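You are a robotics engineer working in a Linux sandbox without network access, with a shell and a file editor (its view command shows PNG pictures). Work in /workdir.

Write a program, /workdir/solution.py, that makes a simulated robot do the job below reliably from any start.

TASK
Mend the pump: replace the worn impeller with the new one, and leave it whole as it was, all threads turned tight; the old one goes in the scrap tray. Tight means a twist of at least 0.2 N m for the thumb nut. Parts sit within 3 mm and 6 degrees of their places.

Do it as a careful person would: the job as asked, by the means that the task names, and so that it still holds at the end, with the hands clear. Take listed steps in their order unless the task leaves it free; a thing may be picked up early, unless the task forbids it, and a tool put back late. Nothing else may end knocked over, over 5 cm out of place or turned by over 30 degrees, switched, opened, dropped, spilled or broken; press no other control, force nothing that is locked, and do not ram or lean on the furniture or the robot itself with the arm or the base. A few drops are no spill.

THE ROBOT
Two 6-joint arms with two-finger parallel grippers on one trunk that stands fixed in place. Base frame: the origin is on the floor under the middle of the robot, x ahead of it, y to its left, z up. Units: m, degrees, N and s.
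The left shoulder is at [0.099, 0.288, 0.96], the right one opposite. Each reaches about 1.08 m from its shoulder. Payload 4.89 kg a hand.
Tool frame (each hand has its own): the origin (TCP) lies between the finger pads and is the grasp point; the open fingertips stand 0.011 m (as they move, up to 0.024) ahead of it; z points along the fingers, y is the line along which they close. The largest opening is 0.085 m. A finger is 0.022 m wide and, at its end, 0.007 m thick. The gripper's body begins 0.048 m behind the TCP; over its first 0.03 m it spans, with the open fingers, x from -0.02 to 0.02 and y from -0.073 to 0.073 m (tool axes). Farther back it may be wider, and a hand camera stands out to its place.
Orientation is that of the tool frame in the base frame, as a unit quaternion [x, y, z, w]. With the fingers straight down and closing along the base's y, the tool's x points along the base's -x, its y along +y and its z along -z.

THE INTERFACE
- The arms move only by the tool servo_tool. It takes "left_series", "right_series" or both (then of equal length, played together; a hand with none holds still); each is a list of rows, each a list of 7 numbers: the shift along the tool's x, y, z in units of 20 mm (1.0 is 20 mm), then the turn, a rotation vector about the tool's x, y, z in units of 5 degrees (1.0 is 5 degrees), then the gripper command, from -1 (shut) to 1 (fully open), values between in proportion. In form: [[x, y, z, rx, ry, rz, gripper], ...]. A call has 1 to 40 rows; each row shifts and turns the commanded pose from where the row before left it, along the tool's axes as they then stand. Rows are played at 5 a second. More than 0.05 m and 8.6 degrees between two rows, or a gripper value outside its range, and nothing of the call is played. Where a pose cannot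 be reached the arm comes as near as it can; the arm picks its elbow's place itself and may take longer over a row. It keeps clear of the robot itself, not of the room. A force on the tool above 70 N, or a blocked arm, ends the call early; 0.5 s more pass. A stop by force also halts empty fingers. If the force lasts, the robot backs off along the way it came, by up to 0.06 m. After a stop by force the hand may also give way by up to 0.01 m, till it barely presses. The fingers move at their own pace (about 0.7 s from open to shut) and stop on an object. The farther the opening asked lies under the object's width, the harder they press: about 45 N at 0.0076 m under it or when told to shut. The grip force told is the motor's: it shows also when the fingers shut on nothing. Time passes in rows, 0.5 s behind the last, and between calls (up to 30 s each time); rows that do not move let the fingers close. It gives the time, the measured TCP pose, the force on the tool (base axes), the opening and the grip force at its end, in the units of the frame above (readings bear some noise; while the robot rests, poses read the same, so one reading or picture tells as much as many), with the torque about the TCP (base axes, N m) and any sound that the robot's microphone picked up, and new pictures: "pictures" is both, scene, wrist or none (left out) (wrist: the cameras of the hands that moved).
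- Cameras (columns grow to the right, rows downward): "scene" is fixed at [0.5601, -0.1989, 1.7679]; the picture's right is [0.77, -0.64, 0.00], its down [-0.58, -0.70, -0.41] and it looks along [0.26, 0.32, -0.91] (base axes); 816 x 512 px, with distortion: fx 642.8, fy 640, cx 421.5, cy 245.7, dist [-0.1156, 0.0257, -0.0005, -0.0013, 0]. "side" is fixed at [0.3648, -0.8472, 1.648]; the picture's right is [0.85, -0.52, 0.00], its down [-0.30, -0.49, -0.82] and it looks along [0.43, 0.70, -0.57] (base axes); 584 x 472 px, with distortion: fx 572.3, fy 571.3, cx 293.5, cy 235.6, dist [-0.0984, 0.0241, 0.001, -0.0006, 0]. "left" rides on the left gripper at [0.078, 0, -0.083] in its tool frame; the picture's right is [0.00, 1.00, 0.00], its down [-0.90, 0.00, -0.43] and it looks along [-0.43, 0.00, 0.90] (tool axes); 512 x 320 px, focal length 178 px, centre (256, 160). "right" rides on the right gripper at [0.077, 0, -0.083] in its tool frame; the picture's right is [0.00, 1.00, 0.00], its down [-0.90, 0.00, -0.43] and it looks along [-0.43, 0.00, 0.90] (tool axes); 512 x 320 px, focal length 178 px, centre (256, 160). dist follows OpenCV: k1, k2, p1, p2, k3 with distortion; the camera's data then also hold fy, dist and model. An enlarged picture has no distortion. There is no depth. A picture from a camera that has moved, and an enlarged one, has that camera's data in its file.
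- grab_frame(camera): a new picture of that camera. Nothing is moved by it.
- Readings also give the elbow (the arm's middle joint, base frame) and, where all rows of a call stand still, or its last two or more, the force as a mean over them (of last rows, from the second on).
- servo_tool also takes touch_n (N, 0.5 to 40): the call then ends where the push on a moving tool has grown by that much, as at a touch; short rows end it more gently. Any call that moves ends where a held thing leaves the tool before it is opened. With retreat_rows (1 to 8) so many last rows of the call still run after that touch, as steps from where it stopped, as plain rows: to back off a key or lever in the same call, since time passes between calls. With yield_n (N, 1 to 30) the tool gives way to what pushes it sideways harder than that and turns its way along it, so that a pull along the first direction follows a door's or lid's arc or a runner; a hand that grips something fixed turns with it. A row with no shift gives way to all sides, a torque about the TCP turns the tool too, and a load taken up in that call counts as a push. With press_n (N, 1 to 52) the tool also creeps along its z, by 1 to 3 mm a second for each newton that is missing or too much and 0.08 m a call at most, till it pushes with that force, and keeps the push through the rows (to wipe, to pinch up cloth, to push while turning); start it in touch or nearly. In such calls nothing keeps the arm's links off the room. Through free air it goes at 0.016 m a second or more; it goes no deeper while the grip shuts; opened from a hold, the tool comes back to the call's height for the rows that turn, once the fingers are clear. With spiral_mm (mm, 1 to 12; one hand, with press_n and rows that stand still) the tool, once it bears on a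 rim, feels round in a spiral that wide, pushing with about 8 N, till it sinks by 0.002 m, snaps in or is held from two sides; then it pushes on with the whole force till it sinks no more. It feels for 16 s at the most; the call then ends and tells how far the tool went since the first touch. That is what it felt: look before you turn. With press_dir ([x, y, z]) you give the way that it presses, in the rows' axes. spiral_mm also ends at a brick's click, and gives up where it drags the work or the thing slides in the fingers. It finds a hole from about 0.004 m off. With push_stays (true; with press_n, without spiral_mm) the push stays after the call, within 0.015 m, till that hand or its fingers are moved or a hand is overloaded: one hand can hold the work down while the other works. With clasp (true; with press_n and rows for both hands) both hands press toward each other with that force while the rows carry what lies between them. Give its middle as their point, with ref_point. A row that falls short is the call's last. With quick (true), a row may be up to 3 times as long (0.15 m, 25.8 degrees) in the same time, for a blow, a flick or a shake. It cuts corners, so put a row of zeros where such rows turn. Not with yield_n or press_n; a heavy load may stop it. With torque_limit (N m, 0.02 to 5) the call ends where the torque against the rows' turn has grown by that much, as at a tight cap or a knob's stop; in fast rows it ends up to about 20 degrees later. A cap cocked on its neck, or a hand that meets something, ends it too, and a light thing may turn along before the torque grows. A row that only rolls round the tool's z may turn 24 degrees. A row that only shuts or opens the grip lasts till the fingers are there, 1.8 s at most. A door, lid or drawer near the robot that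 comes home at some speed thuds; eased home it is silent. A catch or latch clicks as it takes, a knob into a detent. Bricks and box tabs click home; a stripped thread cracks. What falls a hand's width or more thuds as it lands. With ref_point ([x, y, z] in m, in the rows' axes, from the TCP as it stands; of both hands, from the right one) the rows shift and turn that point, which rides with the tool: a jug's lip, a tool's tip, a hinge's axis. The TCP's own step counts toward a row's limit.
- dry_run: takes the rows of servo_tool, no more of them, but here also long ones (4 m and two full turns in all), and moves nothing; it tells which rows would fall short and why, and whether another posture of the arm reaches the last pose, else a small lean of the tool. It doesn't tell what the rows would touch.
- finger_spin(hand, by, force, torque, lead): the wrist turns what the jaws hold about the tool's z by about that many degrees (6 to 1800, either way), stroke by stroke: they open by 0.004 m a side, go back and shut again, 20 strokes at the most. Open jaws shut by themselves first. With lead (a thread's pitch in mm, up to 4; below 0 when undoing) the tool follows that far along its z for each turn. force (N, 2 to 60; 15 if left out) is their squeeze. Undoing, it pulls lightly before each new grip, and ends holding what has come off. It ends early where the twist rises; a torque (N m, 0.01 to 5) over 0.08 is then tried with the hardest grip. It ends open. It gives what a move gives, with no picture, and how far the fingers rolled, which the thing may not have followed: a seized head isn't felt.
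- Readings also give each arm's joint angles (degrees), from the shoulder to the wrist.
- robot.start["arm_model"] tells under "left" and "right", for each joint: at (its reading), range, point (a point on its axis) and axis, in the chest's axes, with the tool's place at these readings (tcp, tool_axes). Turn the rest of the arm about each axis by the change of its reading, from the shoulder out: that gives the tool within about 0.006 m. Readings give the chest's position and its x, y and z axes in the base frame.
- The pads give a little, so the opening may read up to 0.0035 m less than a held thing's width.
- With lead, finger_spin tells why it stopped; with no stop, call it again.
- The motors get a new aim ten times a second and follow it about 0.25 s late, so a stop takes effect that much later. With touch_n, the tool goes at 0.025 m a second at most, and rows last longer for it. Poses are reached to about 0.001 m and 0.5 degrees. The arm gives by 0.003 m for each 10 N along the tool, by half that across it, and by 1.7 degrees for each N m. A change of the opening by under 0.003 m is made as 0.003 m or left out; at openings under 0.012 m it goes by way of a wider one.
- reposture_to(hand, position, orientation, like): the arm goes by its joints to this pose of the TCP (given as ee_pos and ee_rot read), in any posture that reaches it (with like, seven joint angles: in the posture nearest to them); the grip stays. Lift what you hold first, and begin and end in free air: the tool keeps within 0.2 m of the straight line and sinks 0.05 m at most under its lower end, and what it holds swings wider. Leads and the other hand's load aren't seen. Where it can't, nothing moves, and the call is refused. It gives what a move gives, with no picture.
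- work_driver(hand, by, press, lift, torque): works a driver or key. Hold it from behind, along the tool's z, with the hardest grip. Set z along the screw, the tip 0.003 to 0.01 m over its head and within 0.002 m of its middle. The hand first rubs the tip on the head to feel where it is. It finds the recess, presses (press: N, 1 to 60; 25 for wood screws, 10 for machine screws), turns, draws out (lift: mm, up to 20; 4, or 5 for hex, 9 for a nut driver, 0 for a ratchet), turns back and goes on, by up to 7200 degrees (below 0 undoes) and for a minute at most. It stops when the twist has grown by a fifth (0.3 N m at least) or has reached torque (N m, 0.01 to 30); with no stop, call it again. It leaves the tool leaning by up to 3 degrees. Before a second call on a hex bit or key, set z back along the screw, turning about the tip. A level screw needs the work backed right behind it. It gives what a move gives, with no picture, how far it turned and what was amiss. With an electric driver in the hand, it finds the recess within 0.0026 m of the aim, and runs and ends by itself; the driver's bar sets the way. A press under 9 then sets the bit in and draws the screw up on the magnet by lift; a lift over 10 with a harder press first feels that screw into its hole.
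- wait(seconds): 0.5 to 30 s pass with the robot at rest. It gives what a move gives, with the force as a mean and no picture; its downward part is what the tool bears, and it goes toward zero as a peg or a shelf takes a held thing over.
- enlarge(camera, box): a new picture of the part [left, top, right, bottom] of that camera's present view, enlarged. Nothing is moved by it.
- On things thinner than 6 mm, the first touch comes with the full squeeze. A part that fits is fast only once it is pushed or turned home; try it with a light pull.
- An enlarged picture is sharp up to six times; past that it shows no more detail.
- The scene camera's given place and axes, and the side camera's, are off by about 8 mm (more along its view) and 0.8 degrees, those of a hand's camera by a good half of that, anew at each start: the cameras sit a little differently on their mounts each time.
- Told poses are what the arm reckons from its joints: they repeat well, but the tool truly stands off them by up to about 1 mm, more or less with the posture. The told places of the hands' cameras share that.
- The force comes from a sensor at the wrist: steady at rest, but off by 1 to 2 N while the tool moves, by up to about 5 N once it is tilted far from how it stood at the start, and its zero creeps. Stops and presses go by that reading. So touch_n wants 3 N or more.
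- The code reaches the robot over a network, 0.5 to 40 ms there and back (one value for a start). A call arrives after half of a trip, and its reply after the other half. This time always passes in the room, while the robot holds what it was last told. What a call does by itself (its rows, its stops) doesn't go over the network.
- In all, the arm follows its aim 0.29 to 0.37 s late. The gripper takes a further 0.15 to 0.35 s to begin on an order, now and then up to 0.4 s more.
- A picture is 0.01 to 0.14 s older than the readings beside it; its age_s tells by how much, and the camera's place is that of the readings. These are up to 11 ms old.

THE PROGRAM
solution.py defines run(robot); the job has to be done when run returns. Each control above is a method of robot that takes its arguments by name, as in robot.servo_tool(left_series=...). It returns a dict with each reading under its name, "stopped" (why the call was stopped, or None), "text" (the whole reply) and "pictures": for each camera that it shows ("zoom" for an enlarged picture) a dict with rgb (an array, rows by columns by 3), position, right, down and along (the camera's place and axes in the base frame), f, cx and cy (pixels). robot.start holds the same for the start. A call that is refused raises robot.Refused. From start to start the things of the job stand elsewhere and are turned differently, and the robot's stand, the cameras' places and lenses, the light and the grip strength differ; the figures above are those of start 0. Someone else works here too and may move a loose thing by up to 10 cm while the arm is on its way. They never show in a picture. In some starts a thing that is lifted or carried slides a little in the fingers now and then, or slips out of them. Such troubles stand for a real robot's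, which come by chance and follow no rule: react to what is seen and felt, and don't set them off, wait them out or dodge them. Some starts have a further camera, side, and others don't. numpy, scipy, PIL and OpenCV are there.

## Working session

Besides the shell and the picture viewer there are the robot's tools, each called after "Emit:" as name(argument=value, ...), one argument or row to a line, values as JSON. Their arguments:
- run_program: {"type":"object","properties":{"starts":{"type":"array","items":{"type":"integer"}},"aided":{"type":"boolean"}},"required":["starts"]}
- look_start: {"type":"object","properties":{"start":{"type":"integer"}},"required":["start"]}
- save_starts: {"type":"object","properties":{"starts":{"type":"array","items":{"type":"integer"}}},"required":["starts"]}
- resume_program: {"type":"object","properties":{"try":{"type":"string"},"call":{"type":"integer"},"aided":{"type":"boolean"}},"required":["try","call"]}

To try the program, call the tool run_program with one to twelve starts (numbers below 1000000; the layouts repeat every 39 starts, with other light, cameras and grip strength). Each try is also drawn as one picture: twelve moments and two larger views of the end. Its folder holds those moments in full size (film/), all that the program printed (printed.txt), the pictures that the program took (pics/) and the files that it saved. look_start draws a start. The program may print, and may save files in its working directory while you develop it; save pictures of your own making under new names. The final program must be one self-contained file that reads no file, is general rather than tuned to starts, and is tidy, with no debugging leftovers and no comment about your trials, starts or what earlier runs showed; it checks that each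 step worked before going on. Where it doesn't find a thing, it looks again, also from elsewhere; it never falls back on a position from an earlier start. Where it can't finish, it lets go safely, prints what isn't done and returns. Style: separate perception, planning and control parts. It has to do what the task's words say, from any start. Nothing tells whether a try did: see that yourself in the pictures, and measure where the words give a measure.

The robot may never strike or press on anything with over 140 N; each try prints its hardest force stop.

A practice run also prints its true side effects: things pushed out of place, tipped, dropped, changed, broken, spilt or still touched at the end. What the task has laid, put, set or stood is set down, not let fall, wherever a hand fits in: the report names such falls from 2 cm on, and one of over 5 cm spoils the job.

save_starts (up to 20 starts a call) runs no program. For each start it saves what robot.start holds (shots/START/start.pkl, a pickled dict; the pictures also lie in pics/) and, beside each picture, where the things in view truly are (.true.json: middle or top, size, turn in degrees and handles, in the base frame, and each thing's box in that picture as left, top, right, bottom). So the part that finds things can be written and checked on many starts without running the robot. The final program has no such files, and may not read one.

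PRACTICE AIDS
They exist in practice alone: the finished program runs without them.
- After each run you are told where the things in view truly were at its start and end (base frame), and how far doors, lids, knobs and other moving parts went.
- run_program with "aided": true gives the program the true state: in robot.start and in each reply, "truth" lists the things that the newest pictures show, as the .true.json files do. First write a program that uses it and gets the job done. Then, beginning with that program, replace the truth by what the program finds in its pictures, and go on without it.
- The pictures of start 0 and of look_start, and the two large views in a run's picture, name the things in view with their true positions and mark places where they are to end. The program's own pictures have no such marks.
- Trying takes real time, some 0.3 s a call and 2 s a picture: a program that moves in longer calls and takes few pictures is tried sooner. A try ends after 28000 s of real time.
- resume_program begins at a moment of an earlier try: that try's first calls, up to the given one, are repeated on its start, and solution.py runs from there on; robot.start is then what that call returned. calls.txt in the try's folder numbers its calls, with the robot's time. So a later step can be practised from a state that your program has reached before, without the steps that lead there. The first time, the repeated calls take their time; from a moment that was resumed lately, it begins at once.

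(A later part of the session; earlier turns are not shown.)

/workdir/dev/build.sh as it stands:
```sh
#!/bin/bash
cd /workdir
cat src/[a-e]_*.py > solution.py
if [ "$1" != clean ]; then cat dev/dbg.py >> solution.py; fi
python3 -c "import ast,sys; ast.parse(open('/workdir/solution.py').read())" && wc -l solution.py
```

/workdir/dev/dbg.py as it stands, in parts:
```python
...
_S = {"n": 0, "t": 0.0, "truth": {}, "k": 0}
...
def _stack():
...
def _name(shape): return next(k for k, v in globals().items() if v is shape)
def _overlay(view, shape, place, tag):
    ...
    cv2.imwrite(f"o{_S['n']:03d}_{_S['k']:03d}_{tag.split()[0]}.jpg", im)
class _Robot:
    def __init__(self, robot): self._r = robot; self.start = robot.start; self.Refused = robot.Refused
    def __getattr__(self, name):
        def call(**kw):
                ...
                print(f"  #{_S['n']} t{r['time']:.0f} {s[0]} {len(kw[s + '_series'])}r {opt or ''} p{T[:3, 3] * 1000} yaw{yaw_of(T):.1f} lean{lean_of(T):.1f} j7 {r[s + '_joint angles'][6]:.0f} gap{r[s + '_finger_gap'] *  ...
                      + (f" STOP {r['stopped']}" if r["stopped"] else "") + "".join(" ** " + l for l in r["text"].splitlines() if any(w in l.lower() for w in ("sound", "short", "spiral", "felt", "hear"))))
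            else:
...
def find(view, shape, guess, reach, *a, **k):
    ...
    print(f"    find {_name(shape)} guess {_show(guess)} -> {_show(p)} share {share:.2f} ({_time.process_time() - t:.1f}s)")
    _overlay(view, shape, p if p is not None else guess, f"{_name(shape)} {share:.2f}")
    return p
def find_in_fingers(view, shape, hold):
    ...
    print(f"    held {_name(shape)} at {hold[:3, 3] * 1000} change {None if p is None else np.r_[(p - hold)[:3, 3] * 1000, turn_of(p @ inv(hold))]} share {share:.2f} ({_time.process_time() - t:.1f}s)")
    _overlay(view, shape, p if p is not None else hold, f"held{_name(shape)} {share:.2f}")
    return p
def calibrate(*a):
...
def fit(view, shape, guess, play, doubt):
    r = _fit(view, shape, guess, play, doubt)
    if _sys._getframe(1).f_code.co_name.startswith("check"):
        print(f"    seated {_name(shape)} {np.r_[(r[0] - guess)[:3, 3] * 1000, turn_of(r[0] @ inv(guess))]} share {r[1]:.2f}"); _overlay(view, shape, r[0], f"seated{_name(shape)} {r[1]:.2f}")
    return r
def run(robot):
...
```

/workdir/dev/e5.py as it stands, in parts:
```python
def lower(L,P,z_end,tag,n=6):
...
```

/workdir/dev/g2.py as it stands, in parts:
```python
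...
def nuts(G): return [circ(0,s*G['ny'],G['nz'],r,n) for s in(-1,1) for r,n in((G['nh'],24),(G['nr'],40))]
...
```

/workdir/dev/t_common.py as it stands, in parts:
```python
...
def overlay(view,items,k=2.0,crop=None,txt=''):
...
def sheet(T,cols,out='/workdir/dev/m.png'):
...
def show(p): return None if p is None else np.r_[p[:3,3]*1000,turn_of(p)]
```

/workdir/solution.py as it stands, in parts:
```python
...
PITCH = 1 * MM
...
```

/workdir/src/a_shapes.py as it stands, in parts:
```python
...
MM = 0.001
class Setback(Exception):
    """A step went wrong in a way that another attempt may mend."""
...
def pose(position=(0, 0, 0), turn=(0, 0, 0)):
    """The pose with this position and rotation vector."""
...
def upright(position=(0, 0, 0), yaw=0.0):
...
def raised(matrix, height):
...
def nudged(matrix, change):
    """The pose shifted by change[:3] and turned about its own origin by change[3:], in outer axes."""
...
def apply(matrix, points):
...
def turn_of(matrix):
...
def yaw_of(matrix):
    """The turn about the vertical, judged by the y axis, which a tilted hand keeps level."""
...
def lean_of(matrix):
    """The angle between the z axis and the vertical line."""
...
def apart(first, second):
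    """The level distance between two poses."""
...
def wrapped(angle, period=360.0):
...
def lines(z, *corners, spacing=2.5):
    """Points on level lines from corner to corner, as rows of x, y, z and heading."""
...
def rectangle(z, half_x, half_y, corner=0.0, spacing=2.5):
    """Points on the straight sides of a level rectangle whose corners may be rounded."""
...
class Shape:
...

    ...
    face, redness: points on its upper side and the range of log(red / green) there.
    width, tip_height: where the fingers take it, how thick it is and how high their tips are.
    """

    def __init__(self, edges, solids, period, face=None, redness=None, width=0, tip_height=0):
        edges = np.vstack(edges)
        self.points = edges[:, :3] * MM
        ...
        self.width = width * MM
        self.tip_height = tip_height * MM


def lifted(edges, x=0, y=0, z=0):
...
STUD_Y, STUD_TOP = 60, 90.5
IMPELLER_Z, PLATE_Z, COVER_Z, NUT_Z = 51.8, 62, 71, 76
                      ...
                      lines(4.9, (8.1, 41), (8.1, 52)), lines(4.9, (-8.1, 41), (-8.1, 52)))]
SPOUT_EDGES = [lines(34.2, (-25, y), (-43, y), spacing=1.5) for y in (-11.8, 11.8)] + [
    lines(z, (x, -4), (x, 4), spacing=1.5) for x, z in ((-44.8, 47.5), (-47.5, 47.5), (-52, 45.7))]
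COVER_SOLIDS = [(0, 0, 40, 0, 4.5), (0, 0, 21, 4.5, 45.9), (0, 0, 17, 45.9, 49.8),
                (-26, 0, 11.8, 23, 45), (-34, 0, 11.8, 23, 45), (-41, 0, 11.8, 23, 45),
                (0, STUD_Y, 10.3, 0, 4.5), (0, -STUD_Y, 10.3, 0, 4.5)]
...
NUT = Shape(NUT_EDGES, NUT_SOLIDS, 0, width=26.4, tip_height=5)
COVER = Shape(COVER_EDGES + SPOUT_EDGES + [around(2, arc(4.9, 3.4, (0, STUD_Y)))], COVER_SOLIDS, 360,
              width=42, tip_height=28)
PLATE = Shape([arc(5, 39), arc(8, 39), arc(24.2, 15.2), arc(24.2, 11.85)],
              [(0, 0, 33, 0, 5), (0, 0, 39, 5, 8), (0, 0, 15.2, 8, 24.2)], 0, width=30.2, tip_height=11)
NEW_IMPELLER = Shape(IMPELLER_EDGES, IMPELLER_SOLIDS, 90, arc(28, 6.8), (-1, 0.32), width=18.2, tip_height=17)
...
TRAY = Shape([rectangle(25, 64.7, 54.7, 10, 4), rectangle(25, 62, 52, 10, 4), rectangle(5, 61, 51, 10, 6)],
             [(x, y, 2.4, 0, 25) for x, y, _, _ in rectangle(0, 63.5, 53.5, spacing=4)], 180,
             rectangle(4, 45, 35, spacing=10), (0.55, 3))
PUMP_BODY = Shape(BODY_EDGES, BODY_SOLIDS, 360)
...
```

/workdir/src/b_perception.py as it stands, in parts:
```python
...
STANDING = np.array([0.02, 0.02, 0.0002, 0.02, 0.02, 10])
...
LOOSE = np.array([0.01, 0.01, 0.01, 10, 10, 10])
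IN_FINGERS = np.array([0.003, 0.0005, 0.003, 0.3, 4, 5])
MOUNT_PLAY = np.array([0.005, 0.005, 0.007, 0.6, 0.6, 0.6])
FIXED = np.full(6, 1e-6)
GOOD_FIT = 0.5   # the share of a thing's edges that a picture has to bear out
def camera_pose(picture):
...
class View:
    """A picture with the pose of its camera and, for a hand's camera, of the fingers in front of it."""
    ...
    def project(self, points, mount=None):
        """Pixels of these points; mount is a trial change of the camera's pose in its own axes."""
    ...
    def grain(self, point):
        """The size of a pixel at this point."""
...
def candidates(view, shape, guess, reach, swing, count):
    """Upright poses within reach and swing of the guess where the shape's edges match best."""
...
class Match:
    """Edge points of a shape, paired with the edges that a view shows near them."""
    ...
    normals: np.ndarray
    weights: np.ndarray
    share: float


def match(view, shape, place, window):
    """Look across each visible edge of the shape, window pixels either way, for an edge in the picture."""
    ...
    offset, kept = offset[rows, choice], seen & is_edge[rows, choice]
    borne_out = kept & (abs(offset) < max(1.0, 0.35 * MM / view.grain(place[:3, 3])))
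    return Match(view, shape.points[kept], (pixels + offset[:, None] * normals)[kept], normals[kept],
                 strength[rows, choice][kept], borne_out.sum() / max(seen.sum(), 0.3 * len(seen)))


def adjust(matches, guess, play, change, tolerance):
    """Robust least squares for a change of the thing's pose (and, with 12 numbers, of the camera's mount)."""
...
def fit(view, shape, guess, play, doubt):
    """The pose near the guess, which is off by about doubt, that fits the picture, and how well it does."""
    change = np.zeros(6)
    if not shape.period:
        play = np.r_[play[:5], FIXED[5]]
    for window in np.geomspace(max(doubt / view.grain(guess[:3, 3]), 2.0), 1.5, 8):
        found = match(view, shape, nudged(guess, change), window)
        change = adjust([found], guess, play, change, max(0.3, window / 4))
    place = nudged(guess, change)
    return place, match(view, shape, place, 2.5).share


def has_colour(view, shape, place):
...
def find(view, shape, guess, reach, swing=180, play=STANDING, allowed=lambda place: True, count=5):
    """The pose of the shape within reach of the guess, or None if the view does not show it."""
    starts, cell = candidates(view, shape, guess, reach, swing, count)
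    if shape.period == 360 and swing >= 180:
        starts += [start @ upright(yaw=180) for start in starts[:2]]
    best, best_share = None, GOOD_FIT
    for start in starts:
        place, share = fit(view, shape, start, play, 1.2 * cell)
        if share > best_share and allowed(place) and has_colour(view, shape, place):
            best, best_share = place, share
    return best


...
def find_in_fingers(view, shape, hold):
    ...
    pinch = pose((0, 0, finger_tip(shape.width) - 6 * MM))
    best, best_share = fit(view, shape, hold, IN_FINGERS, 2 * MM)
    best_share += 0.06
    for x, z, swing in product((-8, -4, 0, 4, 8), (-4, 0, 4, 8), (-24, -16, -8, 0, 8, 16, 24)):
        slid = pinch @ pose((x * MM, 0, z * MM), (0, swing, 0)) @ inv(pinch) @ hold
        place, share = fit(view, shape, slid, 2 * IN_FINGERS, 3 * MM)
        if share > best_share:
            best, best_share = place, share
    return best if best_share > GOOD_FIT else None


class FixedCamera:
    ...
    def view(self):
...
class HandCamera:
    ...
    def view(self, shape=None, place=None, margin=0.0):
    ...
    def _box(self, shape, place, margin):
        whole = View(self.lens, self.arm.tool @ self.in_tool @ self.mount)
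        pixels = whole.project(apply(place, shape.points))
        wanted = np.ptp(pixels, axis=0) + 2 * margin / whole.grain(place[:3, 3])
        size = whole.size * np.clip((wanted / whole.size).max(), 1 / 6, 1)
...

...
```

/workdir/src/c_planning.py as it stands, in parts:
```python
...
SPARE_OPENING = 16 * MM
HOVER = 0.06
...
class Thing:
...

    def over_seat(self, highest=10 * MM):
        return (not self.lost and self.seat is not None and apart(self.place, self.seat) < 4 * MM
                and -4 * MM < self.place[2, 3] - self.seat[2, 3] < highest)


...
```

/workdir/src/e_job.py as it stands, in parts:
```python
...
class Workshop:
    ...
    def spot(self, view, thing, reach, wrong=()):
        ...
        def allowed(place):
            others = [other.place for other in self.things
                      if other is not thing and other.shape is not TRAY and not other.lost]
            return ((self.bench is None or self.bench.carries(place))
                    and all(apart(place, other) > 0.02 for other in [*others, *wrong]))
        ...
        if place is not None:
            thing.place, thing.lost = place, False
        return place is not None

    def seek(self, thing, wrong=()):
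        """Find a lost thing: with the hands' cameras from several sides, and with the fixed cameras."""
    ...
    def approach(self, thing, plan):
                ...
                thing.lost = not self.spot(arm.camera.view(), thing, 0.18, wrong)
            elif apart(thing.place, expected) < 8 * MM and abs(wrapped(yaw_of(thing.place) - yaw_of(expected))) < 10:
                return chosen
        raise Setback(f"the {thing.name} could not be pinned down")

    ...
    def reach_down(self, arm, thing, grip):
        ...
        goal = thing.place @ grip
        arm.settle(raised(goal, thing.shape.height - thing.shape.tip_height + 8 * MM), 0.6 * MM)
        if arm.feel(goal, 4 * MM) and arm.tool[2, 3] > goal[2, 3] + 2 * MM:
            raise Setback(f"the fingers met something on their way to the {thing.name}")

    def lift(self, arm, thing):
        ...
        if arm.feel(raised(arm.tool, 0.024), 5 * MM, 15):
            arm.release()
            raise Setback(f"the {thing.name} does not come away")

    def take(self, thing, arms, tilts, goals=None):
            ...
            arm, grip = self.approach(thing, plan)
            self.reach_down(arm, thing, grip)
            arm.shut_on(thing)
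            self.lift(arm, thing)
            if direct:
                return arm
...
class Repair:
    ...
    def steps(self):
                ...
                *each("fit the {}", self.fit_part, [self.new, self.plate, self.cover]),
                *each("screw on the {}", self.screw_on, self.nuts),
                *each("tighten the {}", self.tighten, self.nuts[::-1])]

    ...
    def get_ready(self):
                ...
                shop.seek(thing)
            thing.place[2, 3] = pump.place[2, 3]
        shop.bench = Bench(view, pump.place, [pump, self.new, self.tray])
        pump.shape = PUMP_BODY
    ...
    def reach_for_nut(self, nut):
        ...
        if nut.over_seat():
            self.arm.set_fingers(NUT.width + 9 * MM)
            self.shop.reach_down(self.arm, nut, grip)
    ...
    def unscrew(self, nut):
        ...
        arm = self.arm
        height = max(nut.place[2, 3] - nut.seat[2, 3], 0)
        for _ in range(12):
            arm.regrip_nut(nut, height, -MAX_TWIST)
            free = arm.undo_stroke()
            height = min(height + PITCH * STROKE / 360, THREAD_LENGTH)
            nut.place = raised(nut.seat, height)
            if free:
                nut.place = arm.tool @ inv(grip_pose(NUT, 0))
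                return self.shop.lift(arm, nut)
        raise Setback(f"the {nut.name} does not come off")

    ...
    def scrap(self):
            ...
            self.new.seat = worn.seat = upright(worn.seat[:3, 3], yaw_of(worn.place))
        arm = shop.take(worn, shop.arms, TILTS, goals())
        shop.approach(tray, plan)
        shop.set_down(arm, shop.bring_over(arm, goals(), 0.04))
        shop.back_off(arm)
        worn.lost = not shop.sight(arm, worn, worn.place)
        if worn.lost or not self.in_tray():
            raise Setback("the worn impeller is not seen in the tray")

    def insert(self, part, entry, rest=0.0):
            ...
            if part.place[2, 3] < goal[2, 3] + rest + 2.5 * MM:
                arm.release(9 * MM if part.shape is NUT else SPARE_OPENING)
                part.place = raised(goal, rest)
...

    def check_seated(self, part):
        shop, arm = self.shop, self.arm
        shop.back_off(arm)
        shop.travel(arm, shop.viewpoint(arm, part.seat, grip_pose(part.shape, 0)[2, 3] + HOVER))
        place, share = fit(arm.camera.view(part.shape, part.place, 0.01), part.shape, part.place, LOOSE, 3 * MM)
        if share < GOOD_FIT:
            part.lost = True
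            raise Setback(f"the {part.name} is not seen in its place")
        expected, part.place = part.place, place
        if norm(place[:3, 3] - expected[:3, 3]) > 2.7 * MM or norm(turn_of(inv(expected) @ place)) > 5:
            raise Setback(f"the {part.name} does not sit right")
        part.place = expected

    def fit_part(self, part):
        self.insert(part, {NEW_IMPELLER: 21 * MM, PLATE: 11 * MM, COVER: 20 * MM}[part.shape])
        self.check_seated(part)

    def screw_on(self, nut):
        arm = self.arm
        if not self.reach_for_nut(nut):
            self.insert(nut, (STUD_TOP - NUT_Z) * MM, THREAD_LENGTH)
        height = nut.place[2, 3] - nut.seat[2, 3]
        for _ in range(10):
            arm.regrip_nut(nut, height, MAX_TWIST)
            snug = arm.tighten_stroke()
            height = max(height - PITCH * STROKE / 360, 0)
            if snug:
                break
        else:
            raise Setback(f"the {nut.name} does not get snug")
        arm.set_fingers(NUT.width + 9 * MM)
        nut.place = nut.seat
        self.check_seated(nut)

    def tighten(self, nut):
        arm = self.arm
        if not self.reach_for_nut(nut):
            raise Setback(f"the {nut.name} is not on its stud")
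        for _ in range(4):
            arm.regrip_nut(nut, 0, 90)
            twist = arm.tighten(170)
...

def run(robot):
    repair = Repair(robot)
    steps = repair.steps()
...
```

```bash
cd /workdir; cat > dev/t6.py <<'EOF'
exec(open('/workdir/dev/t_common.py').read())
def load(run,name,mount):
    j=json.load(open(f'/workdir/runs/{run}/pics/{name}.json')); j['rgb']=cv2.imread(f'/workdir/runs/{run}/pics/{name}.png')[:,:,::-1]
    return View(j,camera_pose(j)@pose(np.array(mount[:3])*MM,mount[3:]))
R=[-2.16,2.11,0.14,-0.18,0.01,-0.12]; L=[4.55,7.51,-2.16,-0.48,0.11,0.14]
T=[]
for n in('290_zoom','293_right','345_zoom','300_right'):
    v=load('010_start0',n,R); g=upright((.8732,-.0601,.7248),59.3)
    p,s=fit(v,TRAY,g,STANDING,2*MM); print(n,show(p),s,has_colour(v,TRAY,p),v.faintest,v.grain(g[:3,3]))
    m=match(v,TRAY,g,6); off=((m.pixels-v.project(apply(g,m.points)))*m.normals).sum(1)*v.grain(g[:3,3])/MM
    for r in np.unique(np.round(np.c_[abs(m.points[:,:2]).max(1),m.points[:,2]]/MM,1),axis=0): pass
    T.append(overlay(v,[(TRAY,g)],2 if 'zoom' in n else 6,(g[:3,3],400)))
sheet(T,2)
EOF
python3 dev/t6.py
```

```text
290_zoom [873.2  -59.79 724.85   0.    -0.    59.32] 0.4603174603174603 True 2.227547 0.0006037023262598407
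293_right [872.59 -60.54 724.8    0.     0.    59.75] 0.7142857142857143 True 2.9885416 0.0017138892427628826
345_zoom [873.16 -60.08 724.85  -0.    -0.    59.45] 0.4722222222222222 True 2.2033355 0.0006044222409286061
300_right [874.03 -62.08 724.81   0.     0.    59.37] 0.695906432748538 True 2.7604003 0.0016740887517689197
```

View /workdir/dev/m.png

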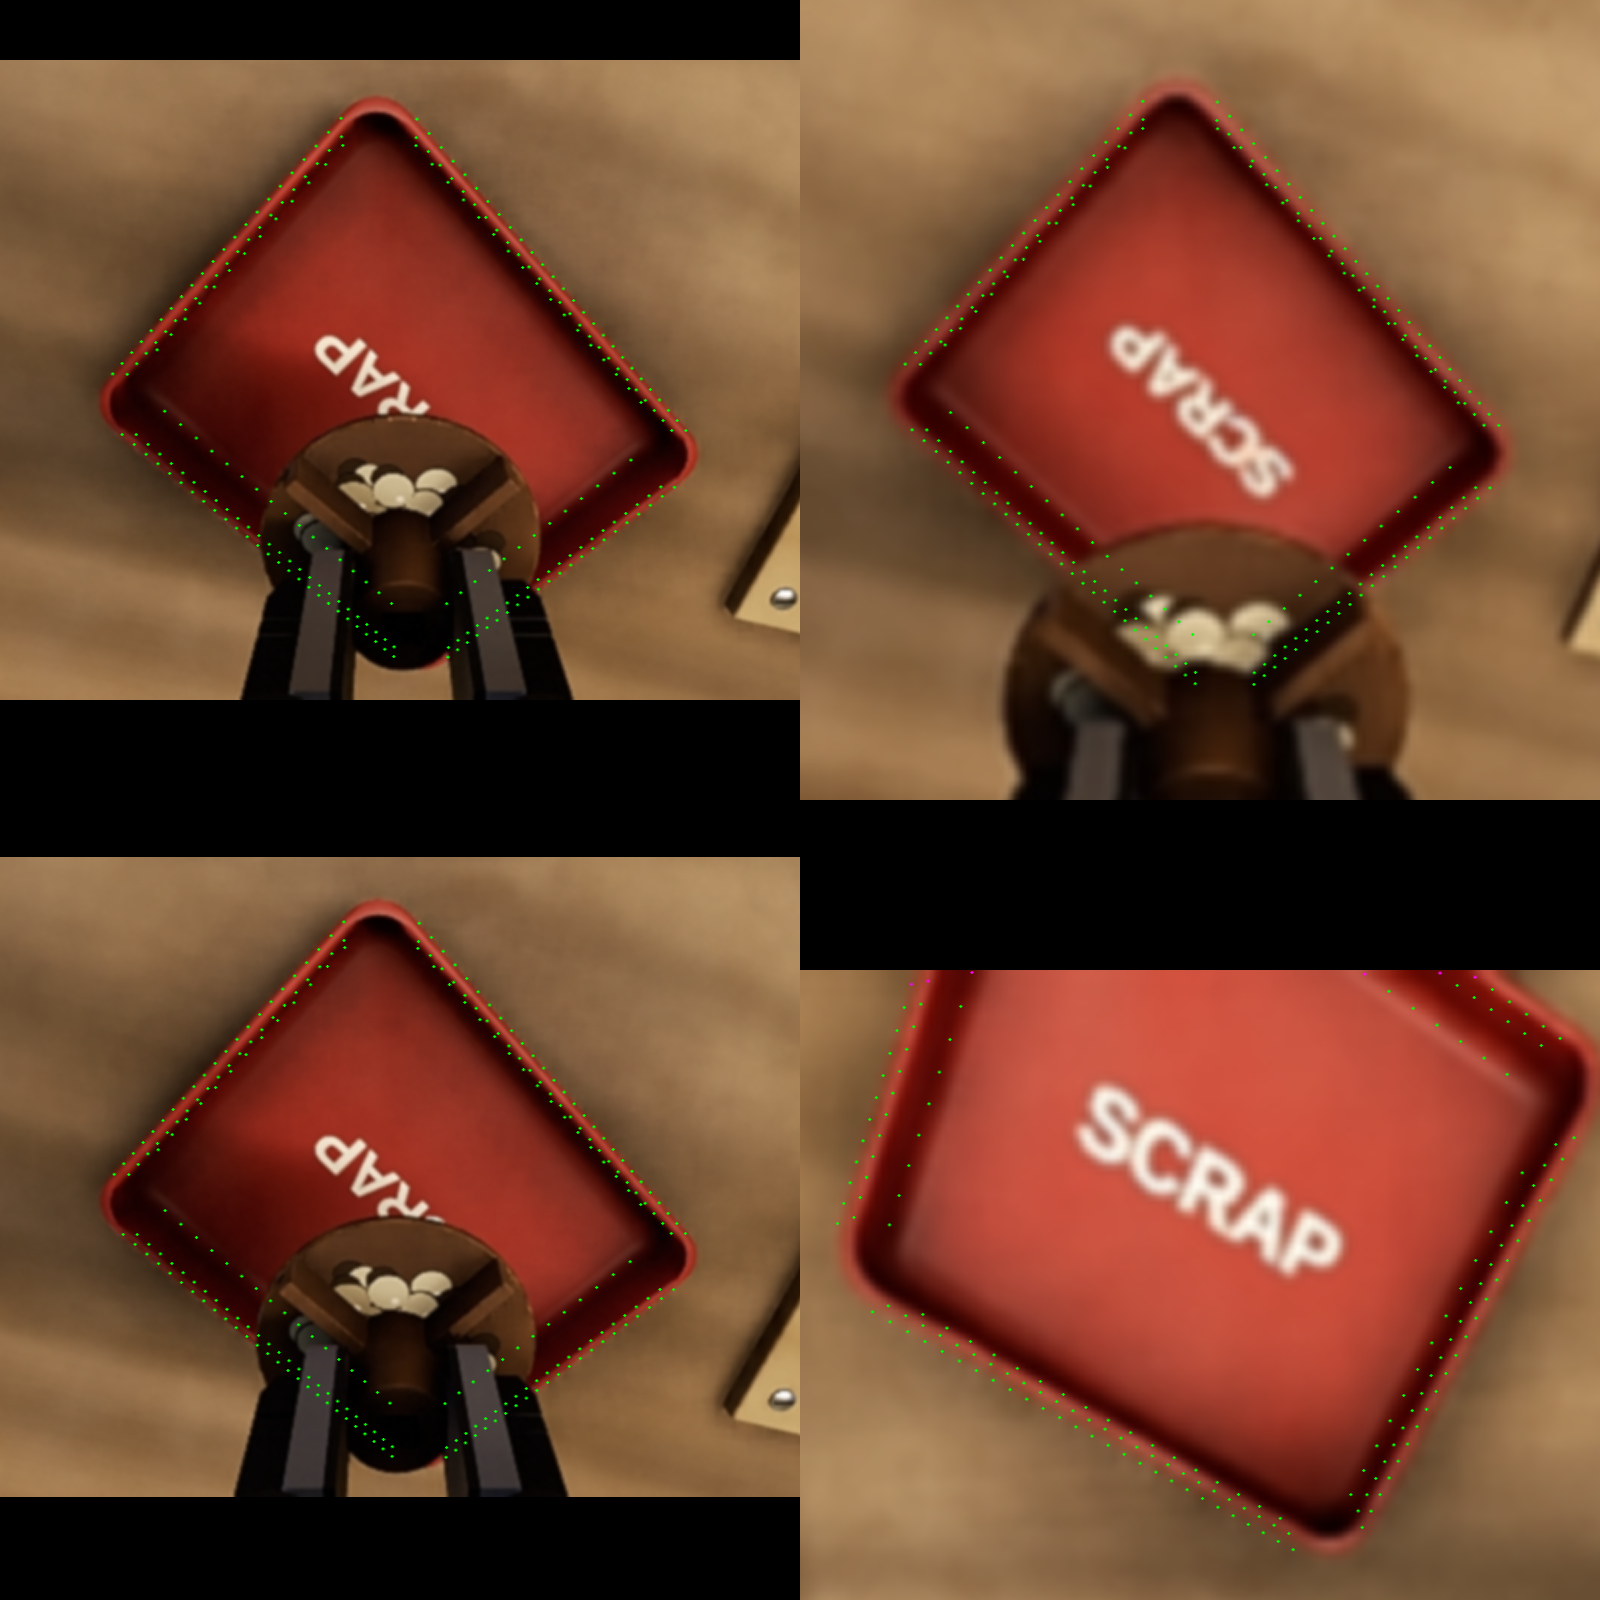

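```bash
cd /workdir; cat >> dev/t6.py <<'EOF'
for n,reach in(('290_zoom',.02),('291_right',.18),('293_right',.35),('345_zoom',.02)):
    v=load('010_start0',n,R); g=upright((.873,-.0622,.7248),59.5)
    st,cell=candidates(v,TRAY,g,reach,180,3); print(n,cell)
    for s in st:
        p,q=fit(v,TRAY,s,STANDING,1.2*cell); print('  ',show(s),show(p),round(q,2),has_colour(v,TRAY,p))
EOF
python3 dev/t6.py
```

```text
290_zoom [873.2  -59.79 724.85   0.    -0.    59.32] 0.4603174603174603 True 2.227547 0.0006037023262598407
293_right [872.59 -60.54 724.8    0.     0.    59.75] 0.7142857142857143 True 2.9885416 0.0017138892427628826
345_zoom [873.16 -60.08 724.85  -0.    -0.    59.45] 0.4722222222222222 True 2.2033355 0.0006044222409286061
300_right [874.03 -62.08 724.81   0.     0.    59.37] 0.695906432748538 True 2.7604003 0.0016740887517689197
290_zoom 0.0019375667310555758
   [876.88 -62.2  724.8    0.     0.    55.5 ] [876.28 -62.15 724.8    0.    -0.    55.93] 0.28 True
   [874.94 -71.89 724.8    0.     0.   145.5 ] [875.65 -71.93 724.81  -0.    -0.   146.22] 0.29 True
   [867.19 -62.2  724.8    0.     0.    61.5 ] [869.11 -61.41 724.81  -0.    -0.    61.26] 0.33 True
291_right 0.0043057038467901685
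   [873.  -62.2 724.8   0.    0.   59.5] [873.01 -60.35 724.81   0.     0.    59.65] 0.57 True
   [851.47 118.64 724.8    0.     0.    85.21] [852.19 116.44 724.8    0.     0.    88.2 ] 0.3 False
   [873.   -83.73 724.8    0.     0.   145.21] [873.66 -82.46 724.8   -0.     0.   145.65] 0.3 True
293_right 0.0043057038467901685
   [873.  -62.2 724.8   0.    0.   59.5] [872.59 -60.54 724.8    0.     0.    59.76] 0.71 True
   [1217.46   36.83  724.8     0.      0.     16.64] [1221.86   38.43  724.8     0.     -0.     20.7 ] 0.46 False
   [855.78 110.03 724.8    0.     0.    -0.5 ] [855.13 111.   724.79  -0.     0.    -0.23] 0.48 False
345_zoom 0.0019375667310555758
   [873.   -60.26 724.8    0.     0.    61.5 ] [873.68 -60.42 724.84   0.    -0.    59.67] 0.47 True
   [876.88 -69.95 724.8    0.     0.    57.5 ] [876.82 -68.14 724.79   0.    -0.    58.82] 0.29 True
   [867.19 -69.95 724.8    0.     0.    61.5 ] [866.46 -70.22 724.8   -0.    -0.    61.79] 0.25 True
```

```bash
cd /workdir; python3 - <<'EOF'
def sub(path, old, new):
    s=open(path).read()
    assert s.count(old)==1,(path,old,s.count(old))
    open(path,'w').write(s.replace(old,new))
a='src/a_shapes.py'; b='src/b_perception.py'
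sub(a,'''    width, tip_height: where the fingers take it, how thick it is and how high their tips are.
    """

    def __init__(self, edges, solids, period, face=None, redness=None, width=0, tip_height=0):''','''    width, tip_height: where the fingers take it, how thick it is and how high their tips are.
    softness: how far its edges may seem to be off.
    """

    def __init__(self, edges, solids, period, face=None, redness=None, width=0, tip_height=0, softness=0.35):''')
sub(a,"""        self.tip_height = tip_height * MM
""","""        self.tip_height = tip_height * MM
        self.softness = softness * MM
""")
sub(a,"rectangle(4, 45, 35, spacing=10), (0.55, 3))","rectangle(4, 45, 35, spacing=10), (0.55, 3), softness=1.5)")
sub(a,"(-26, 0, 11.8, 23, 45), (-34, 0, 11.8, 23, 45), (-41, 0, 11.8, 23, 45),","(-26, 0, 10.5, 23, 45), (-34, 0, 10.5, 23, 45), (-42, 0, 10.5, 23, 45),")
sub(a,"SPOUT_EDGES = [lines(34.2, (-25, y), (-43, y), spacing=1.5) for y in (-11.8, 11.8)] + [\n    lines(z, (x, -4), (x, 4), spacing=1.5)","SPOUT_EDGES = [lines(34.2, (-25, y), (-43, y), spacing=1) for y in (-11.8, 11.8)] + [\n    lines(z, (x, -4), (x, 4), spacing=1)")
sub(b,"""    weights: np.ndarray
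    share: float
""","""    weights: np.ndarray
    share: float      # of the visible edge points that are borne out
    evidence: float   # for the pose: the points that are borne out, set against those that are not
""")
sub(b,"""    borne_out = kept & (abs(offset) < max(1.0, 0.35 * MM / view.grain(place[:3, 3])))
    return Match(view, shape.points[kept], (pixels + offset[:, None] * normals)[kept], normals[kept],
                 strength[rows, choice][kept], borne_out.sum() / max(seen.sum(), 0.3 * len(seen)))
""","""    borne_out = (kept & (abs(offset) < max(1.0, shape.softness / view.grain(place[:3, 3])))).sum()
    return Match(view, shape.points[kept], (pixels + offset[:, None] * normals)[kept], normals[kept],
                 strength[rows, choice][kept], borne_out / max(seen.sum(), 0.3 * len(seen)),
                 borne_out - 0.5 * (seen.sum() - borne_out))
""")
sub(b,'''    """The pose near the guess, which is off by about doubt, that fits the picture, and how well it does."""
    change = np.zeros(6)
    if not shape.period:
        play = np.r_[play[:5], FIXED[5]]
    for window in np.geomspace(max(doubt / view.grain(guess[:3, 3]), 2.0), 1.5, 8):
        found = match(view, shape, nudged(guess, change), window)
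        change = adjust([found], guess, play, change, max(0.3, window / 4))
    place = nudged(guess, change)
    return place, match(view, shape, place, 2.5).share
''','''    """The pose near the guess, which is off by about doubt, that fits the picture, and its match."""
    change, grain = np.zeros(6), view.grain(guess[:3, 3])
    if not shape.period:
        play = np.r_[play[:5], FIXED[5]]
    for window in np.geomspace(max((doubt + 2 * shape.softness) / grain, 2.0), 1.5, 8):
        found = match(view, shape, nudged(guess, change), window)
        change = adjust([found], guess, play, change, max(0.3, window / 4))
    place = nudged(guess, change)
    return place, match(view, shape, place, max(2.5, shape.softness / grain))
''')
sub(b,'''    if shape.period == 360 and swing >= 180:
        starts += [start @ upright(yaw=180) for start in starts[:2]]
    best, best_share = None, GOOD_FIT
    for start in starts:
        place, share = fit(view, shape, start, play, 1.2 * cell)
        if share > best_share and allowed(place) and has_colour(view, shape, place):
            best, best_share = place, share
    return best
''','''    if shape.period == 360 and swing >= 180:
        starts += [start @ upright(yaw=180) for start in starts[:2]]
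    fits = [fit(view, shape, start, play, 1.2 * cell) for start in [guess, *starts]]
    fits = [(found.evidence, place) for place, found in fits
            if found.share > GOOD_FIT and allowed(place) and has_colour(view, shape, place)]
    return max(fits, key=lambda each: each[0], default=(0, None))[1]
''')
sub(b,'''    best, best_share = fit(view, shape, hold, IN_FINGERS, 2 * MM)
    best_share += 0.06
''','''    best, found = fit(view, shape, hold, IN_FINGERS, 2 * MM)
    best_share = found.share + 0.06
''')
sub(b,'''        place, share = fit(view, shape, slid, 2 * IN_FINGERS, 3 * MM)
        if share > best_share:
            best, best_share = place, share
''','''        place, found = fit(view, shape, slid, 2 * IN_FINGERS, 3 * MM)
        if found.share > best_share:
            best, best_share = place, found.share
''')
sub(b,"""        pixels = whole.project(apply(place, shape.points))
""","""        pixels = whole.project(apply(place, np.vstack([shape.points, shape.points * [-1, -1, 1]])))
""")
EOF
cat > dev/t6.py <<'EOF'
exec(open('/workdir/dev/t_common.py').read())
def load(run,name,mount):
    j=json.load(open(f'/workdir/runs/{run}/pics/{name}.json')); j['rgb']=cv2.imread(f'/workdir/runs/{run}/pics/{name}.png')[:,:,::-1]
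    return View(j,camera_pose(j)@pose(np.array(mount[:3])*MM,mount[3:]))
R=[-2.16,2.11,0.14,-0.18,0.01,-0.12]; L=[4.55,7.51,-2.16,-0.48,0.11,0.14]
for n,reach in(('290_zoom',.02),('291_right',.18),('293_right',.35),('345_zoom',.02)):
    v=load('010_start0',n,R); g=upright((.879,-.066,.7248),55)
    p=find(v,TRAY,g,reach); print(n,show(p),p is not None and fit(v,TRAY,p,STANDING,MM)[1].share)
for n,g in [(n,(.8354,.1596,.7958)) for n in '009 018 021 023 026 028 219 436'.split()]+[(n,(.8255,.3797,.725)) for n in '405 407 409'.split()]:
    v=load('010_start0',n+'_zoom',L)
    print(n,[(round(m.share,2),m.evidence) for m in(fit(v,COVER,upright(g,y),STANDING,2*MM)[1] for y in(0,180))])
EOF
python3 dev/t6.py
```

```text
290_zoom [874.09 -60.33 724.84   0.    -0.    59.28] 0.6825396825396826
291_right [873.   -60.37 724.81   0.     0.    59.65] 0.6150793650793651
293_right [872.59 -60.55 724.8    0.     0.    59.77] 0.7103174603174603
345_zoom [873.14 -60.07 724.85  -0.    -0.    59.45] 0.6944444444444444
009 [(np.float64(0.6), np.float64(123.5)), (np.float64(0.5), np.float64(73.0))]
018 [(np.float64(0.61), np.float64(121.5)), (np.float64(0.5), np.float64(70.0))]
021 [(np.float64(0.65), np.float64(144.0)), (np.float64(0.52), np.float64(84.5))]
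023 [(np.float64(0.53), np.float64(90.5)), (np.float64(0.47), np.float64(57.0))]
026 [(np.float64(0.57), np.float64(106.0)), (np.float64(0.51), np.float64(77.5))]
028 [(np.float64(0.54), np.float64(85.5)), (np.float64(0.45), np.float64(49.0))]
219 [(np.float64(0.63), np.float64(137.5)), (np.float64(0.59), np.float64(114.5))]
436 [(np.float64(0.0), np.float64(0.0)), (np.float64(0.0), np.float64(0.0))]
405 [(np.float64(0.79), np.float64(210.0)), (np.float64(0.75), np.float64(182.0))]
407 [(np.float64(0.87), np.float64(248.0)), (np.float64(0.73), np.float64(188.0))]
409 [(np.float64(0.81), np.float64(218.0)), (np.float64(0.78), np.float64(195.0))]
```

```bash
cd /workdir; cat > src/d_control.py <<'EOF'
# ======================================================================================
# Control
# ======================================================================================

STROKE = 2 * MAX_TWIST
STROKE_RISE = 1 * MM * STROKE / 360
THREAD_LENGTH = 6.5 * MM
NUT_OPENING = NUT.width + 9 * MM   # wider fingers would brush the cover
SNUG, TIGHT = 0.15, 0.32           # N m


class Arm:
    """One arm: its moves, its fingers and what they hold."""

    def __init__(self, robot, side):
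        self.robot, self.side = robot, side
        self.reach = Reach(robot.start, side)
        self.load, self.hold = None, None   # the held thing and its pose in the tool's frame
        self._read(robot.start)
        self.aim = self.tool                # the commanded pose, from which the next row starts
        self.opening = min(self.gap, 0.085)
        self.camera = HandCamera(robot, self)

    def _read(self, reply):
        self.tool = pose(reply[f"{self.side}_ee_pos"])
        self.tool[:3, :3] = Rotation.from_quat(reply[f"{self.side}_ee_rot"]).as_matrix()
        self.gap = reply[f"{self.side}_finger_gap"]
        self.lift_force = reply[f"{self.side}_wrist_force"][2]
        self.torque = reply[f"{self.side}_ft_torque"][2]

    def _row(self, shift=(0, 0, 0), turn=(0, 0, 0)):
        return [*(float(value) / 0.02 for value in shift), *(float(value) / 5 for value in turn),
                float(self.opening) / 0.0425 - 1]

    def _rows_to(self, goal, step):
        way = self.reach.way(self.aim, goal, step)
        changes = [inv(before) @ after for before, after in zip(way, way[1:])]
        return [self._row(change[:3, 3], turn_of(change)) for change in changes]

    def _rolling_rows(self, angle, rise=0.0, pace=24.0):
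        """Rows that turn the upright hand anticlockwise, seen from above, about its own axis."""
        count = int(abs(angle) / pace + 0.999) or 1
        return [self._row((0, 0, -rise / count), (0, 0, -np.clip(angle / count, -pace, pace)))] * count

    def _play(self, rows, **options):
        """Play the rows; tells why they were stopped, if they were."""
        stopped = None
        while rows and not stopped:
            reply = self.robot.servo_tool(**{f"{self.side}_series": rows[:40]}, **options)
            self._read(reply)
            for row in np.array(rows[:40]):
                self.aim = self.aim @ pose(row[:3] * 0.02, row[3:6] * 5)
            rows, stopped = rows[40:], reply["stopped"]
            if stopped or "press_n" in options or norm(self.tool[:3, 3] - self.aim[:3, 3]) > 6 * MM:
                self.aim = self.tool
            if self.load is not None:
                self.load.place = self.tool @ self.hold
                if self.gap < self.load.shape.width - 5 * MM:
                    thing, self.load = self.load, None
                    thing.lost = True
                    raise Setback(f"the {thing.name} slipped out of the fingers")
        return stopped

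    def _heed_readings(self):
        """In free air the tool stands at its aim but for friction, so the readings correct the aim in part."""
        miss = inv(self.aim) @ self.tool
        self.aim = self.aim @ pose(0.4 * miss[:3, 3], 0.4 * turn_of(miss))

    def move(self, goal, step=0.03):
        stopped = self._play(self._rows_to(goal, step) + [self._row()])
        self._heed_readings()
        if stopped or norm(self.tool[:3, 3] - goal[:3, 3]) > 0.01:
            raise Setback(f"the {self.side} hand did not get where it should ({stopped or 'out of reach'})")

    def settle(self, goal, tolerance=0.35 * MM):
        """Move, and correct until the readings agree with the goal."""
        for _ in range(4):
            self.move(goal, 0.015)
            if apart(self.tool, goal) < tolerance and norm(turn_of(inv(self.tool) @ goal)) < 0.6:
                return

    def feel(self, goal, step=2 * MM, force=5.0):
        """Move slowly toward the goal; tells whether something was touched on the way."""
        return bool(self._play(self._rows_to(goal, step), touch_n=force))

    def wriggle(self):
        """Press the held part down, feeling round for its hole."""
        self._play([self._row()] * 3, press_n=10, spiral_mm=3)

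    def set_fingers(self, opening):
        if opening != self.opening:
            self.opening = opening
            self._play([self._row()])

    def shut_on(self, thing):
        self.set_fingers(0.0)
        for _ in range(2):
            if abs(self.gap - thing.shape.width) < 2 * MM:
                return
            self._play([self._row()] * 2)
        self.set_fingers(thing.shape.width + 9 * MM)
        raise Setback(f"the fingers did not get hold of the {thing.name}")

    def take_up(self, thing):
        """Count the thing between the shut fingers as held."""
        self.load, self.hold = thing, inv(self.tool) @ thing.place
        self.hold[1, 3] = 0

    def release(self, opening):
        self.load = None
        self.set_fingers(opening)

    def regrip_nut(self, nut, twist):
        """Let go of a nut on its stud, wind the wrist to this twist, and grip it again."""
        position = apply(raised(nut.seat, nut.height_over_seat()) @ grip_pose(NUT, 0), (0, 0, 0))
        self.set_fingers(NUT_OPENING)
        now = self.reach.twist(self.aim)
        self._play(self._rows_to(self.reach.twisted(position, now), 5 * MM) + self._rolling_rows(twist - now))
        self._heed_readings()
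        self.shut_on(nut)

    def undo_stroke(self):
        """Turn the gripped nut one stroke up its thread, then pull lightly; tells whether it came free."""
        pull, height, force = 3 * MM, self.tool[2, 3] + STROKE_RISE, self.lift_force
        if self._play(self._rolling_rows(STROKE, STROKE_RISE) + [self._row((0, 0, -pull))] + [self._row()] * 2):
            raise Setback("the nut does not turn")
        if self.tool[2, 3] - height > 0.6 * pull and force - self.lift_force < 3:
            return True
        self._play([self._row((0, 0, pull))])
        return False

    def tighten_stroke(self):
        """Turn the gripped nut one stroke down its thread, pressing lightly; tells whether it became snug."""
        return bool(self._play([self._row((0, 0, MM))] + self._rolling_rows(-STROKE, -STROKE_RISE), torque_limit=SNUG))

    def tighten(self):
        """Turn the gripped nut slowly until it bears the twist; tells whether it did so almost at once."""
        twist, torque = self.reach.twist(self.tool), self.torque
        if self._play(self._rolling_rows(-170, 0, 4.5), torque_limit=TIGHT):
            return twist - self.reach.twist(self.tool) < 15
        return abs(self.torque - torque) > 0.8 * TIGHT
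EOF
python3 - <<'EOF'
def sub(path, old, new):
    s=open(path).read()
    assert s.count(old)==1,(path,old,s.count(old))
    open(path,'w').write(s.replace(old,new))
c='/workdir/src/c_planning.py'; e='/workdir/src/e_job.py'; b='/workdir/src/b_perception.py'; d='/workdir/dev/dbg.py'
sub(c,'''    def over_seat(self, highest=10 * MM):
        return (not self.lost and self.seat is not None and apart(self.place, self.seat) < 4 * MM
                and -4 * MM < self.place[2, 3] - self.seat[2, 3] < highest)
''','''    def height_over_seat(self):
        return self.place[2, 3] - self.seat[2, 3]

    def over_seat(self):
        return (not self.lost and self.seat is not None and apart(self.place, self.seat) < 4 * MM
                and -4 * MM < self.height_over_seat() < 10 * MM)
''')
sub(b,"IN_FINGERS = np.array","ON_STUD = np.array([2e-5, 2e-5, 0.01, 10, 10, 10])\nIN_FINGERS = np.array")
sub(e,'''            others = [other.place for other in self.things
                      if other is not thing and other.shape is not TRAY and not other.lost]
''','''            others = [other.place for other in self.things
                      if other is not thing and TRAY not in (other.shape, thing.shape) and not other.lost]
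''')
sub(e,'''            thing.place, thing.lost = place, False
        return place is not None

    def seek''','''            thing.place, thing.lost = raised(place, guess[2, 3] - place[2, 3]), False
        return place is not None

    def seek''')
sub(e,'''            thing.place[2, 3] = pump.place[2, 3]
''','')
sub(e,'''            elif apart(thing.place, expected) < 8 * MM and abs(wrapped(yaw_of(thing.place) - yaw_of(expected))) < 10:
                return chosen
''','''            elif apart(thing.place, expected) < 8 * MM and abs(wrapped(yaw_of(thing.place) - yaw_of(expected))) < 10:
                return chosen
''')
sub(e,'''        arm.settle(raised(goal, thing.shape.height - thing.shape.tip_height + 8 * MM), 0.6 * MM)
        if arm.feel(goal, 4 * MM) and arm.tool[2, 3] > goal[2, 3] + 2 * MM:
            raise Setback(f"the fingers met something on their way to the {thing.name}")
''','''        arm.settle(raised(goal, thing.shape.height - thing.shape.tip_height + 8 * MM), 0.8 * MM)
        if arm.feel(goal, 4 * MM) and arm.tool[2, 3] > goal[2, 3] + 2 * MM:
            raise Setback(f"the fingers met something on their way to the {thing.name}")

    def grasp(self, arm, thing, grip):
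        """From hovering over a thing, take hold of it, if a last look shows it between the fingers."""
        self.reach_down(arm, thing, grip)
        view = arm.camera.view(thing.shape, thing.place, 8 * MM)
        if fit(view, thing.shape, thing.place, STANDING / 5, 2 * MM)[1].share < 0.8 * GOOD_FIT:
            raise Setback(f"the {thing.name} is not between the fingers")
        arm.shut_on(thing)
        self.lift(arm, thing)
''')
sub(e,'''            self.reach_down(arm, thing, grip)
            arm.shut_on(thing)
            self.lift(arm, thing)
            if direct''','''            self.grasp(arm, thing, grip)
            if direct''')
sub(e,'''            arm.release()
            raise Setback(f"the {thing.name} does not come away")''','''            arm.release(thing.shape.width + 9 * MM)
            raise Setback(f"the {thing.name} does not come away")''')
sub(e,'''        arm.release()
        thing.place, thing.lost''','''        arm.release(thing.shape.width + SPARE_OPENING)
        thing.place, thing.lost''')
sub(e,'''                *each("screw on the {}", self.screw_on, self.nuts),
                *each("tighten the {}", self.tighten, self.nuts[::-1])]''','''                ("start the first nut", partial(self.run_down, self.nuts[0], 5)),
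                *each("screw down the {}", self.screw_down, self.nuts[::-1]),
                ("tighten both nuts", self.tighten_nuts)]''')
sub(e,"self.arm.set_fingers(NUT.width + 9 * MM)","self.arm.set_fingers(NUT_OPENING)")
sub(e,'''        height = max(nut.place[2, 3] - nut.seat[2, 3], 0)
        for _ in range(12):
            arm.regrip_nut(nut, height, -MAX_TWIST)
            free = arm.undo_stroke()
            height = min(height + PITCH * STROKE / 360, THREAD_LENGTH)
            nut.place = raised(nut.seat, height)
            if free:
                nut.place = arm.tool @ inv(grip_pose(NUT, 0))
                return self.shop.lift(arm, nut)
''','''        for _ in range(12):
            arm.regrip_nut(nut, -MAX_TWIST)
            if arm.undo_stroke():
                nut.place = arm.tool @ inv(grip_pose(NUT, 0))
                return self.shop.lift(arm, nut)
            nut.place = raised(nut.seat, min(nut.height_over_seat() + STROKE_RISE, THREAD_LENGTH))
''')
sub(e,'''        worn.lost = not shop.sight(arm, worn, worn.place)
        if worn.lost or not self.in_tray():
''','''        for thing in (worn, tray):
            thing.lost = not shop.sight(arm, thing, thing.place)
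        if worn.lost or tray.lost or not self.in_tray():
''')
sub(e,'''        arm = shop.take(worn, shop.arms, TILTS, goals())
''','''        for thing in (worn, tray):
            if thing.lost:
                shop.seek(thing)
        if self.in_tray():
            return
        arm = shop.take(worn, shop.arms, TILTS, goals())
''')
sub(e,"arm.release(9 * MM if part.shape is NUT else SPARE_OPENING)","arm.release(NUT_OPENING if part.shape is NUT else part.shape.width + SPARE_OPENING)")
s=open(e).read()
i=s.index("    def check_seated"); j=s.index("def run(robot)")
s=s[:i]+'''    def check_seated(self, part):
        shop, arm, expected = self.shop, self.arm, part.place
        shop.back_off(arm)
        shop.travel(arm, shop.viewpoint(arm, expected, grip_pose(part.shape, 0)[2, 3] + HOVER))
        view = arm.camera.view(part.shape, expected, 0.01)
        place = find(view, part.shape, expected, 5 * MM, play=LOOSE, count=2)
        if place is None:
            part.lost = True
            raise Setback(f"the {part.name} is not seen in its place")
        if part.shape is NUT:
            place = fit(view, NUT, expected, ON_STUD, 3 * MM)[0]
        turn = wrapped(yaw_of(place) - yaw_of(expected), part.shape.period or 360)
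        if norm(place[:3, 3] - expected[:3, 3]) > 2.7 * MM or max(lean_of(place), abs(turn)) > 5:
            part.place = place
            raise Setback(f"the {part.name} does not sit right")

    def fit_part(self, part):
        self.insert(part, {NEW_IMPELLER: 21 * MM, PLATE: 11 * MM, COVER: 20 * MM}[part.shape])
        self.check_seated(part)

    def run_down(self, nut, strokes):
        """Set a nut on its stud if need be and turn it down by so many strokes at most; tells whether it is snug."""
        arm, snug = self.arm, False
        if not self.reach_for_nut(nut):
            self.insert(nut, (STUD_TOP - NUT_Z) * MM, THREAD_LENGTH)
        while strokes and not snug:
            arm.regrip_nut(nut, MAX_TWIST)
            snug, strokes = arm.tighten_stroke(), strokes - 1
            nut.place = raised(nut.seat, 0 if snug else max(nut.height_over_seat() - STROKE_RISE, 0))
        arm.set_fingers(NUT_OPENING)
        return snug

    def screw_down(self, nut):
        if not self.run_down(nut, 10):
            raise Setback(f"the {nut.name} does not get snug")
        self.check_seated(nut)

    def tighten(self, nut):
        """Tighten a nut until it holds; tells whether it held from the first."""
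        if not self.reach_for_nut(nut):
            raise Setback(f"the {nut.name} is not on its stud")
        for grips in range(6):
            self.arm.regrip_nut(nut, 90)
            if self.arm.tighten():
                self.arm.set_fingers(NUT_OPENING)
                nut.place = nut.seat
                self.check_seated(nut)
                return grips == 0
        raise Setback(f"the {nut.name} does not get tight")

    def tighten_nuts(self):
        """Go from nut to nut until tightening the one has left the other tight."""
        self.tighten(self.nuts[0])
        if not any(self.tighten(nut) for nut in self.nuts[::-1] * 3):
            raise Setback("the nuts keep giving way")


'''+s[j:]
open(e,'w').write(s)
# harness
sub(d,'''    _overlay(view, shape, p if p is not None else guess, f"{_name(shape)} {share:.2f}")
''','''    _overlay(view, shape, p if p is not None else guess, f"{_name(shape)} {share:.2f}"); _keep(view, shape, guess, p, "find", reach, k.get("play"))
''')
sub(d,'''f"held{_name(shape)} {share:.2f}")
''','''f"held{_name(shape)} {share:.2f}"); _keep(view, shape, hold, p, "held")
''')
sub(d,'''class _Robot:''','''def _keep(view, shape, guess, result, kind, *more):
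    v = dict(view.__dict__); v["image"] = cv2.imencode(".png", np.clip(view.image + .5, 0, 255).astype("u1"))[1]
    if v["load"] is not None: v["load"] = (_name(v["load"][0]), v["load"][1])
    _pickle.dump(dict(view=v, shape=_name(shape), guess=guess, result=result, kind=kind, more=more, stack=_stack()), open(f"v{_S['n']:03d}_{_S['k']:03d}_{kind}_{_name(shape)}.pkl", "wb"))
class _Robot:''')
sub(d,'''    if _sys._getframe(1).f_code.co_name.startswith("check"):
        print(f"    seated {_name(shape)} {np.r_[(r[0] - guess)[:3, 3] * 1000, turn_of(r[0] @ inv(guess))]} share {r[1]:.2f}"); _overlay(view, shape, r[0], f"seated{_name(shape)} {r[1]:.2f}")
''','''    who = _sys._getframe(1).f_code.co_name
    if who.startswith(("check", "grasp")):
        print(f"    {who} {_name(shape)} {np.r_[(r[0] - guess)[:3, 3] * 1000, turn_of(r[0] @ inv(guess))]} share {r[1].share:.2f}"); _overlay(view, shape, r[0], f"{who}{_name(shape)} {r[1].share:.2f}"); _keep(view, shape, guess, r[0], who)
''')
sub(d,'''def run(robot):
    t = _time.time()''','''_heed = Arm._heed_readings
def _heeding(self):
    print(f"      miss {(self.tool - self.aim)[:3, 3] * 1000} {turn_of(self.tool @ inv(self.aim))}"); _heed(self)
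Arm._heed_readings = _heeding
def run(robot):
    t = _time.time()''')
sub(d,'''(f" STOP {r['stopped']}" if r["stopped"] else "")''','''(" STOP " + r['stopped'].replace("stopped in ", "").replace("; the commanded pose is now the measured one", "").replace("the force on the tool changed by as much as was asked", "touch").replace("the torque grew by the amount asked", "torque") if r["stopped"] else "")''')
sub(d,'''"".join(" ** " + l for l in r["text"].splitlines() if any(w in l.lower() for w in ("sound", "short", "spiral", "felt", "hear"))))''','''"".join(" ** " + l for l in r["text"].splitlines() if l.strip() and not l.startswith(("left_", "right_", "time", "chest", "truth", "stopped"))and len(l) < 300))''')
EOF
dev/build.sh; grep -c . runs/010_start1/printed.txt; grep "\*\*" runs/010_start*/printed.txt | head
```

```text
1460 solution.py
883
```

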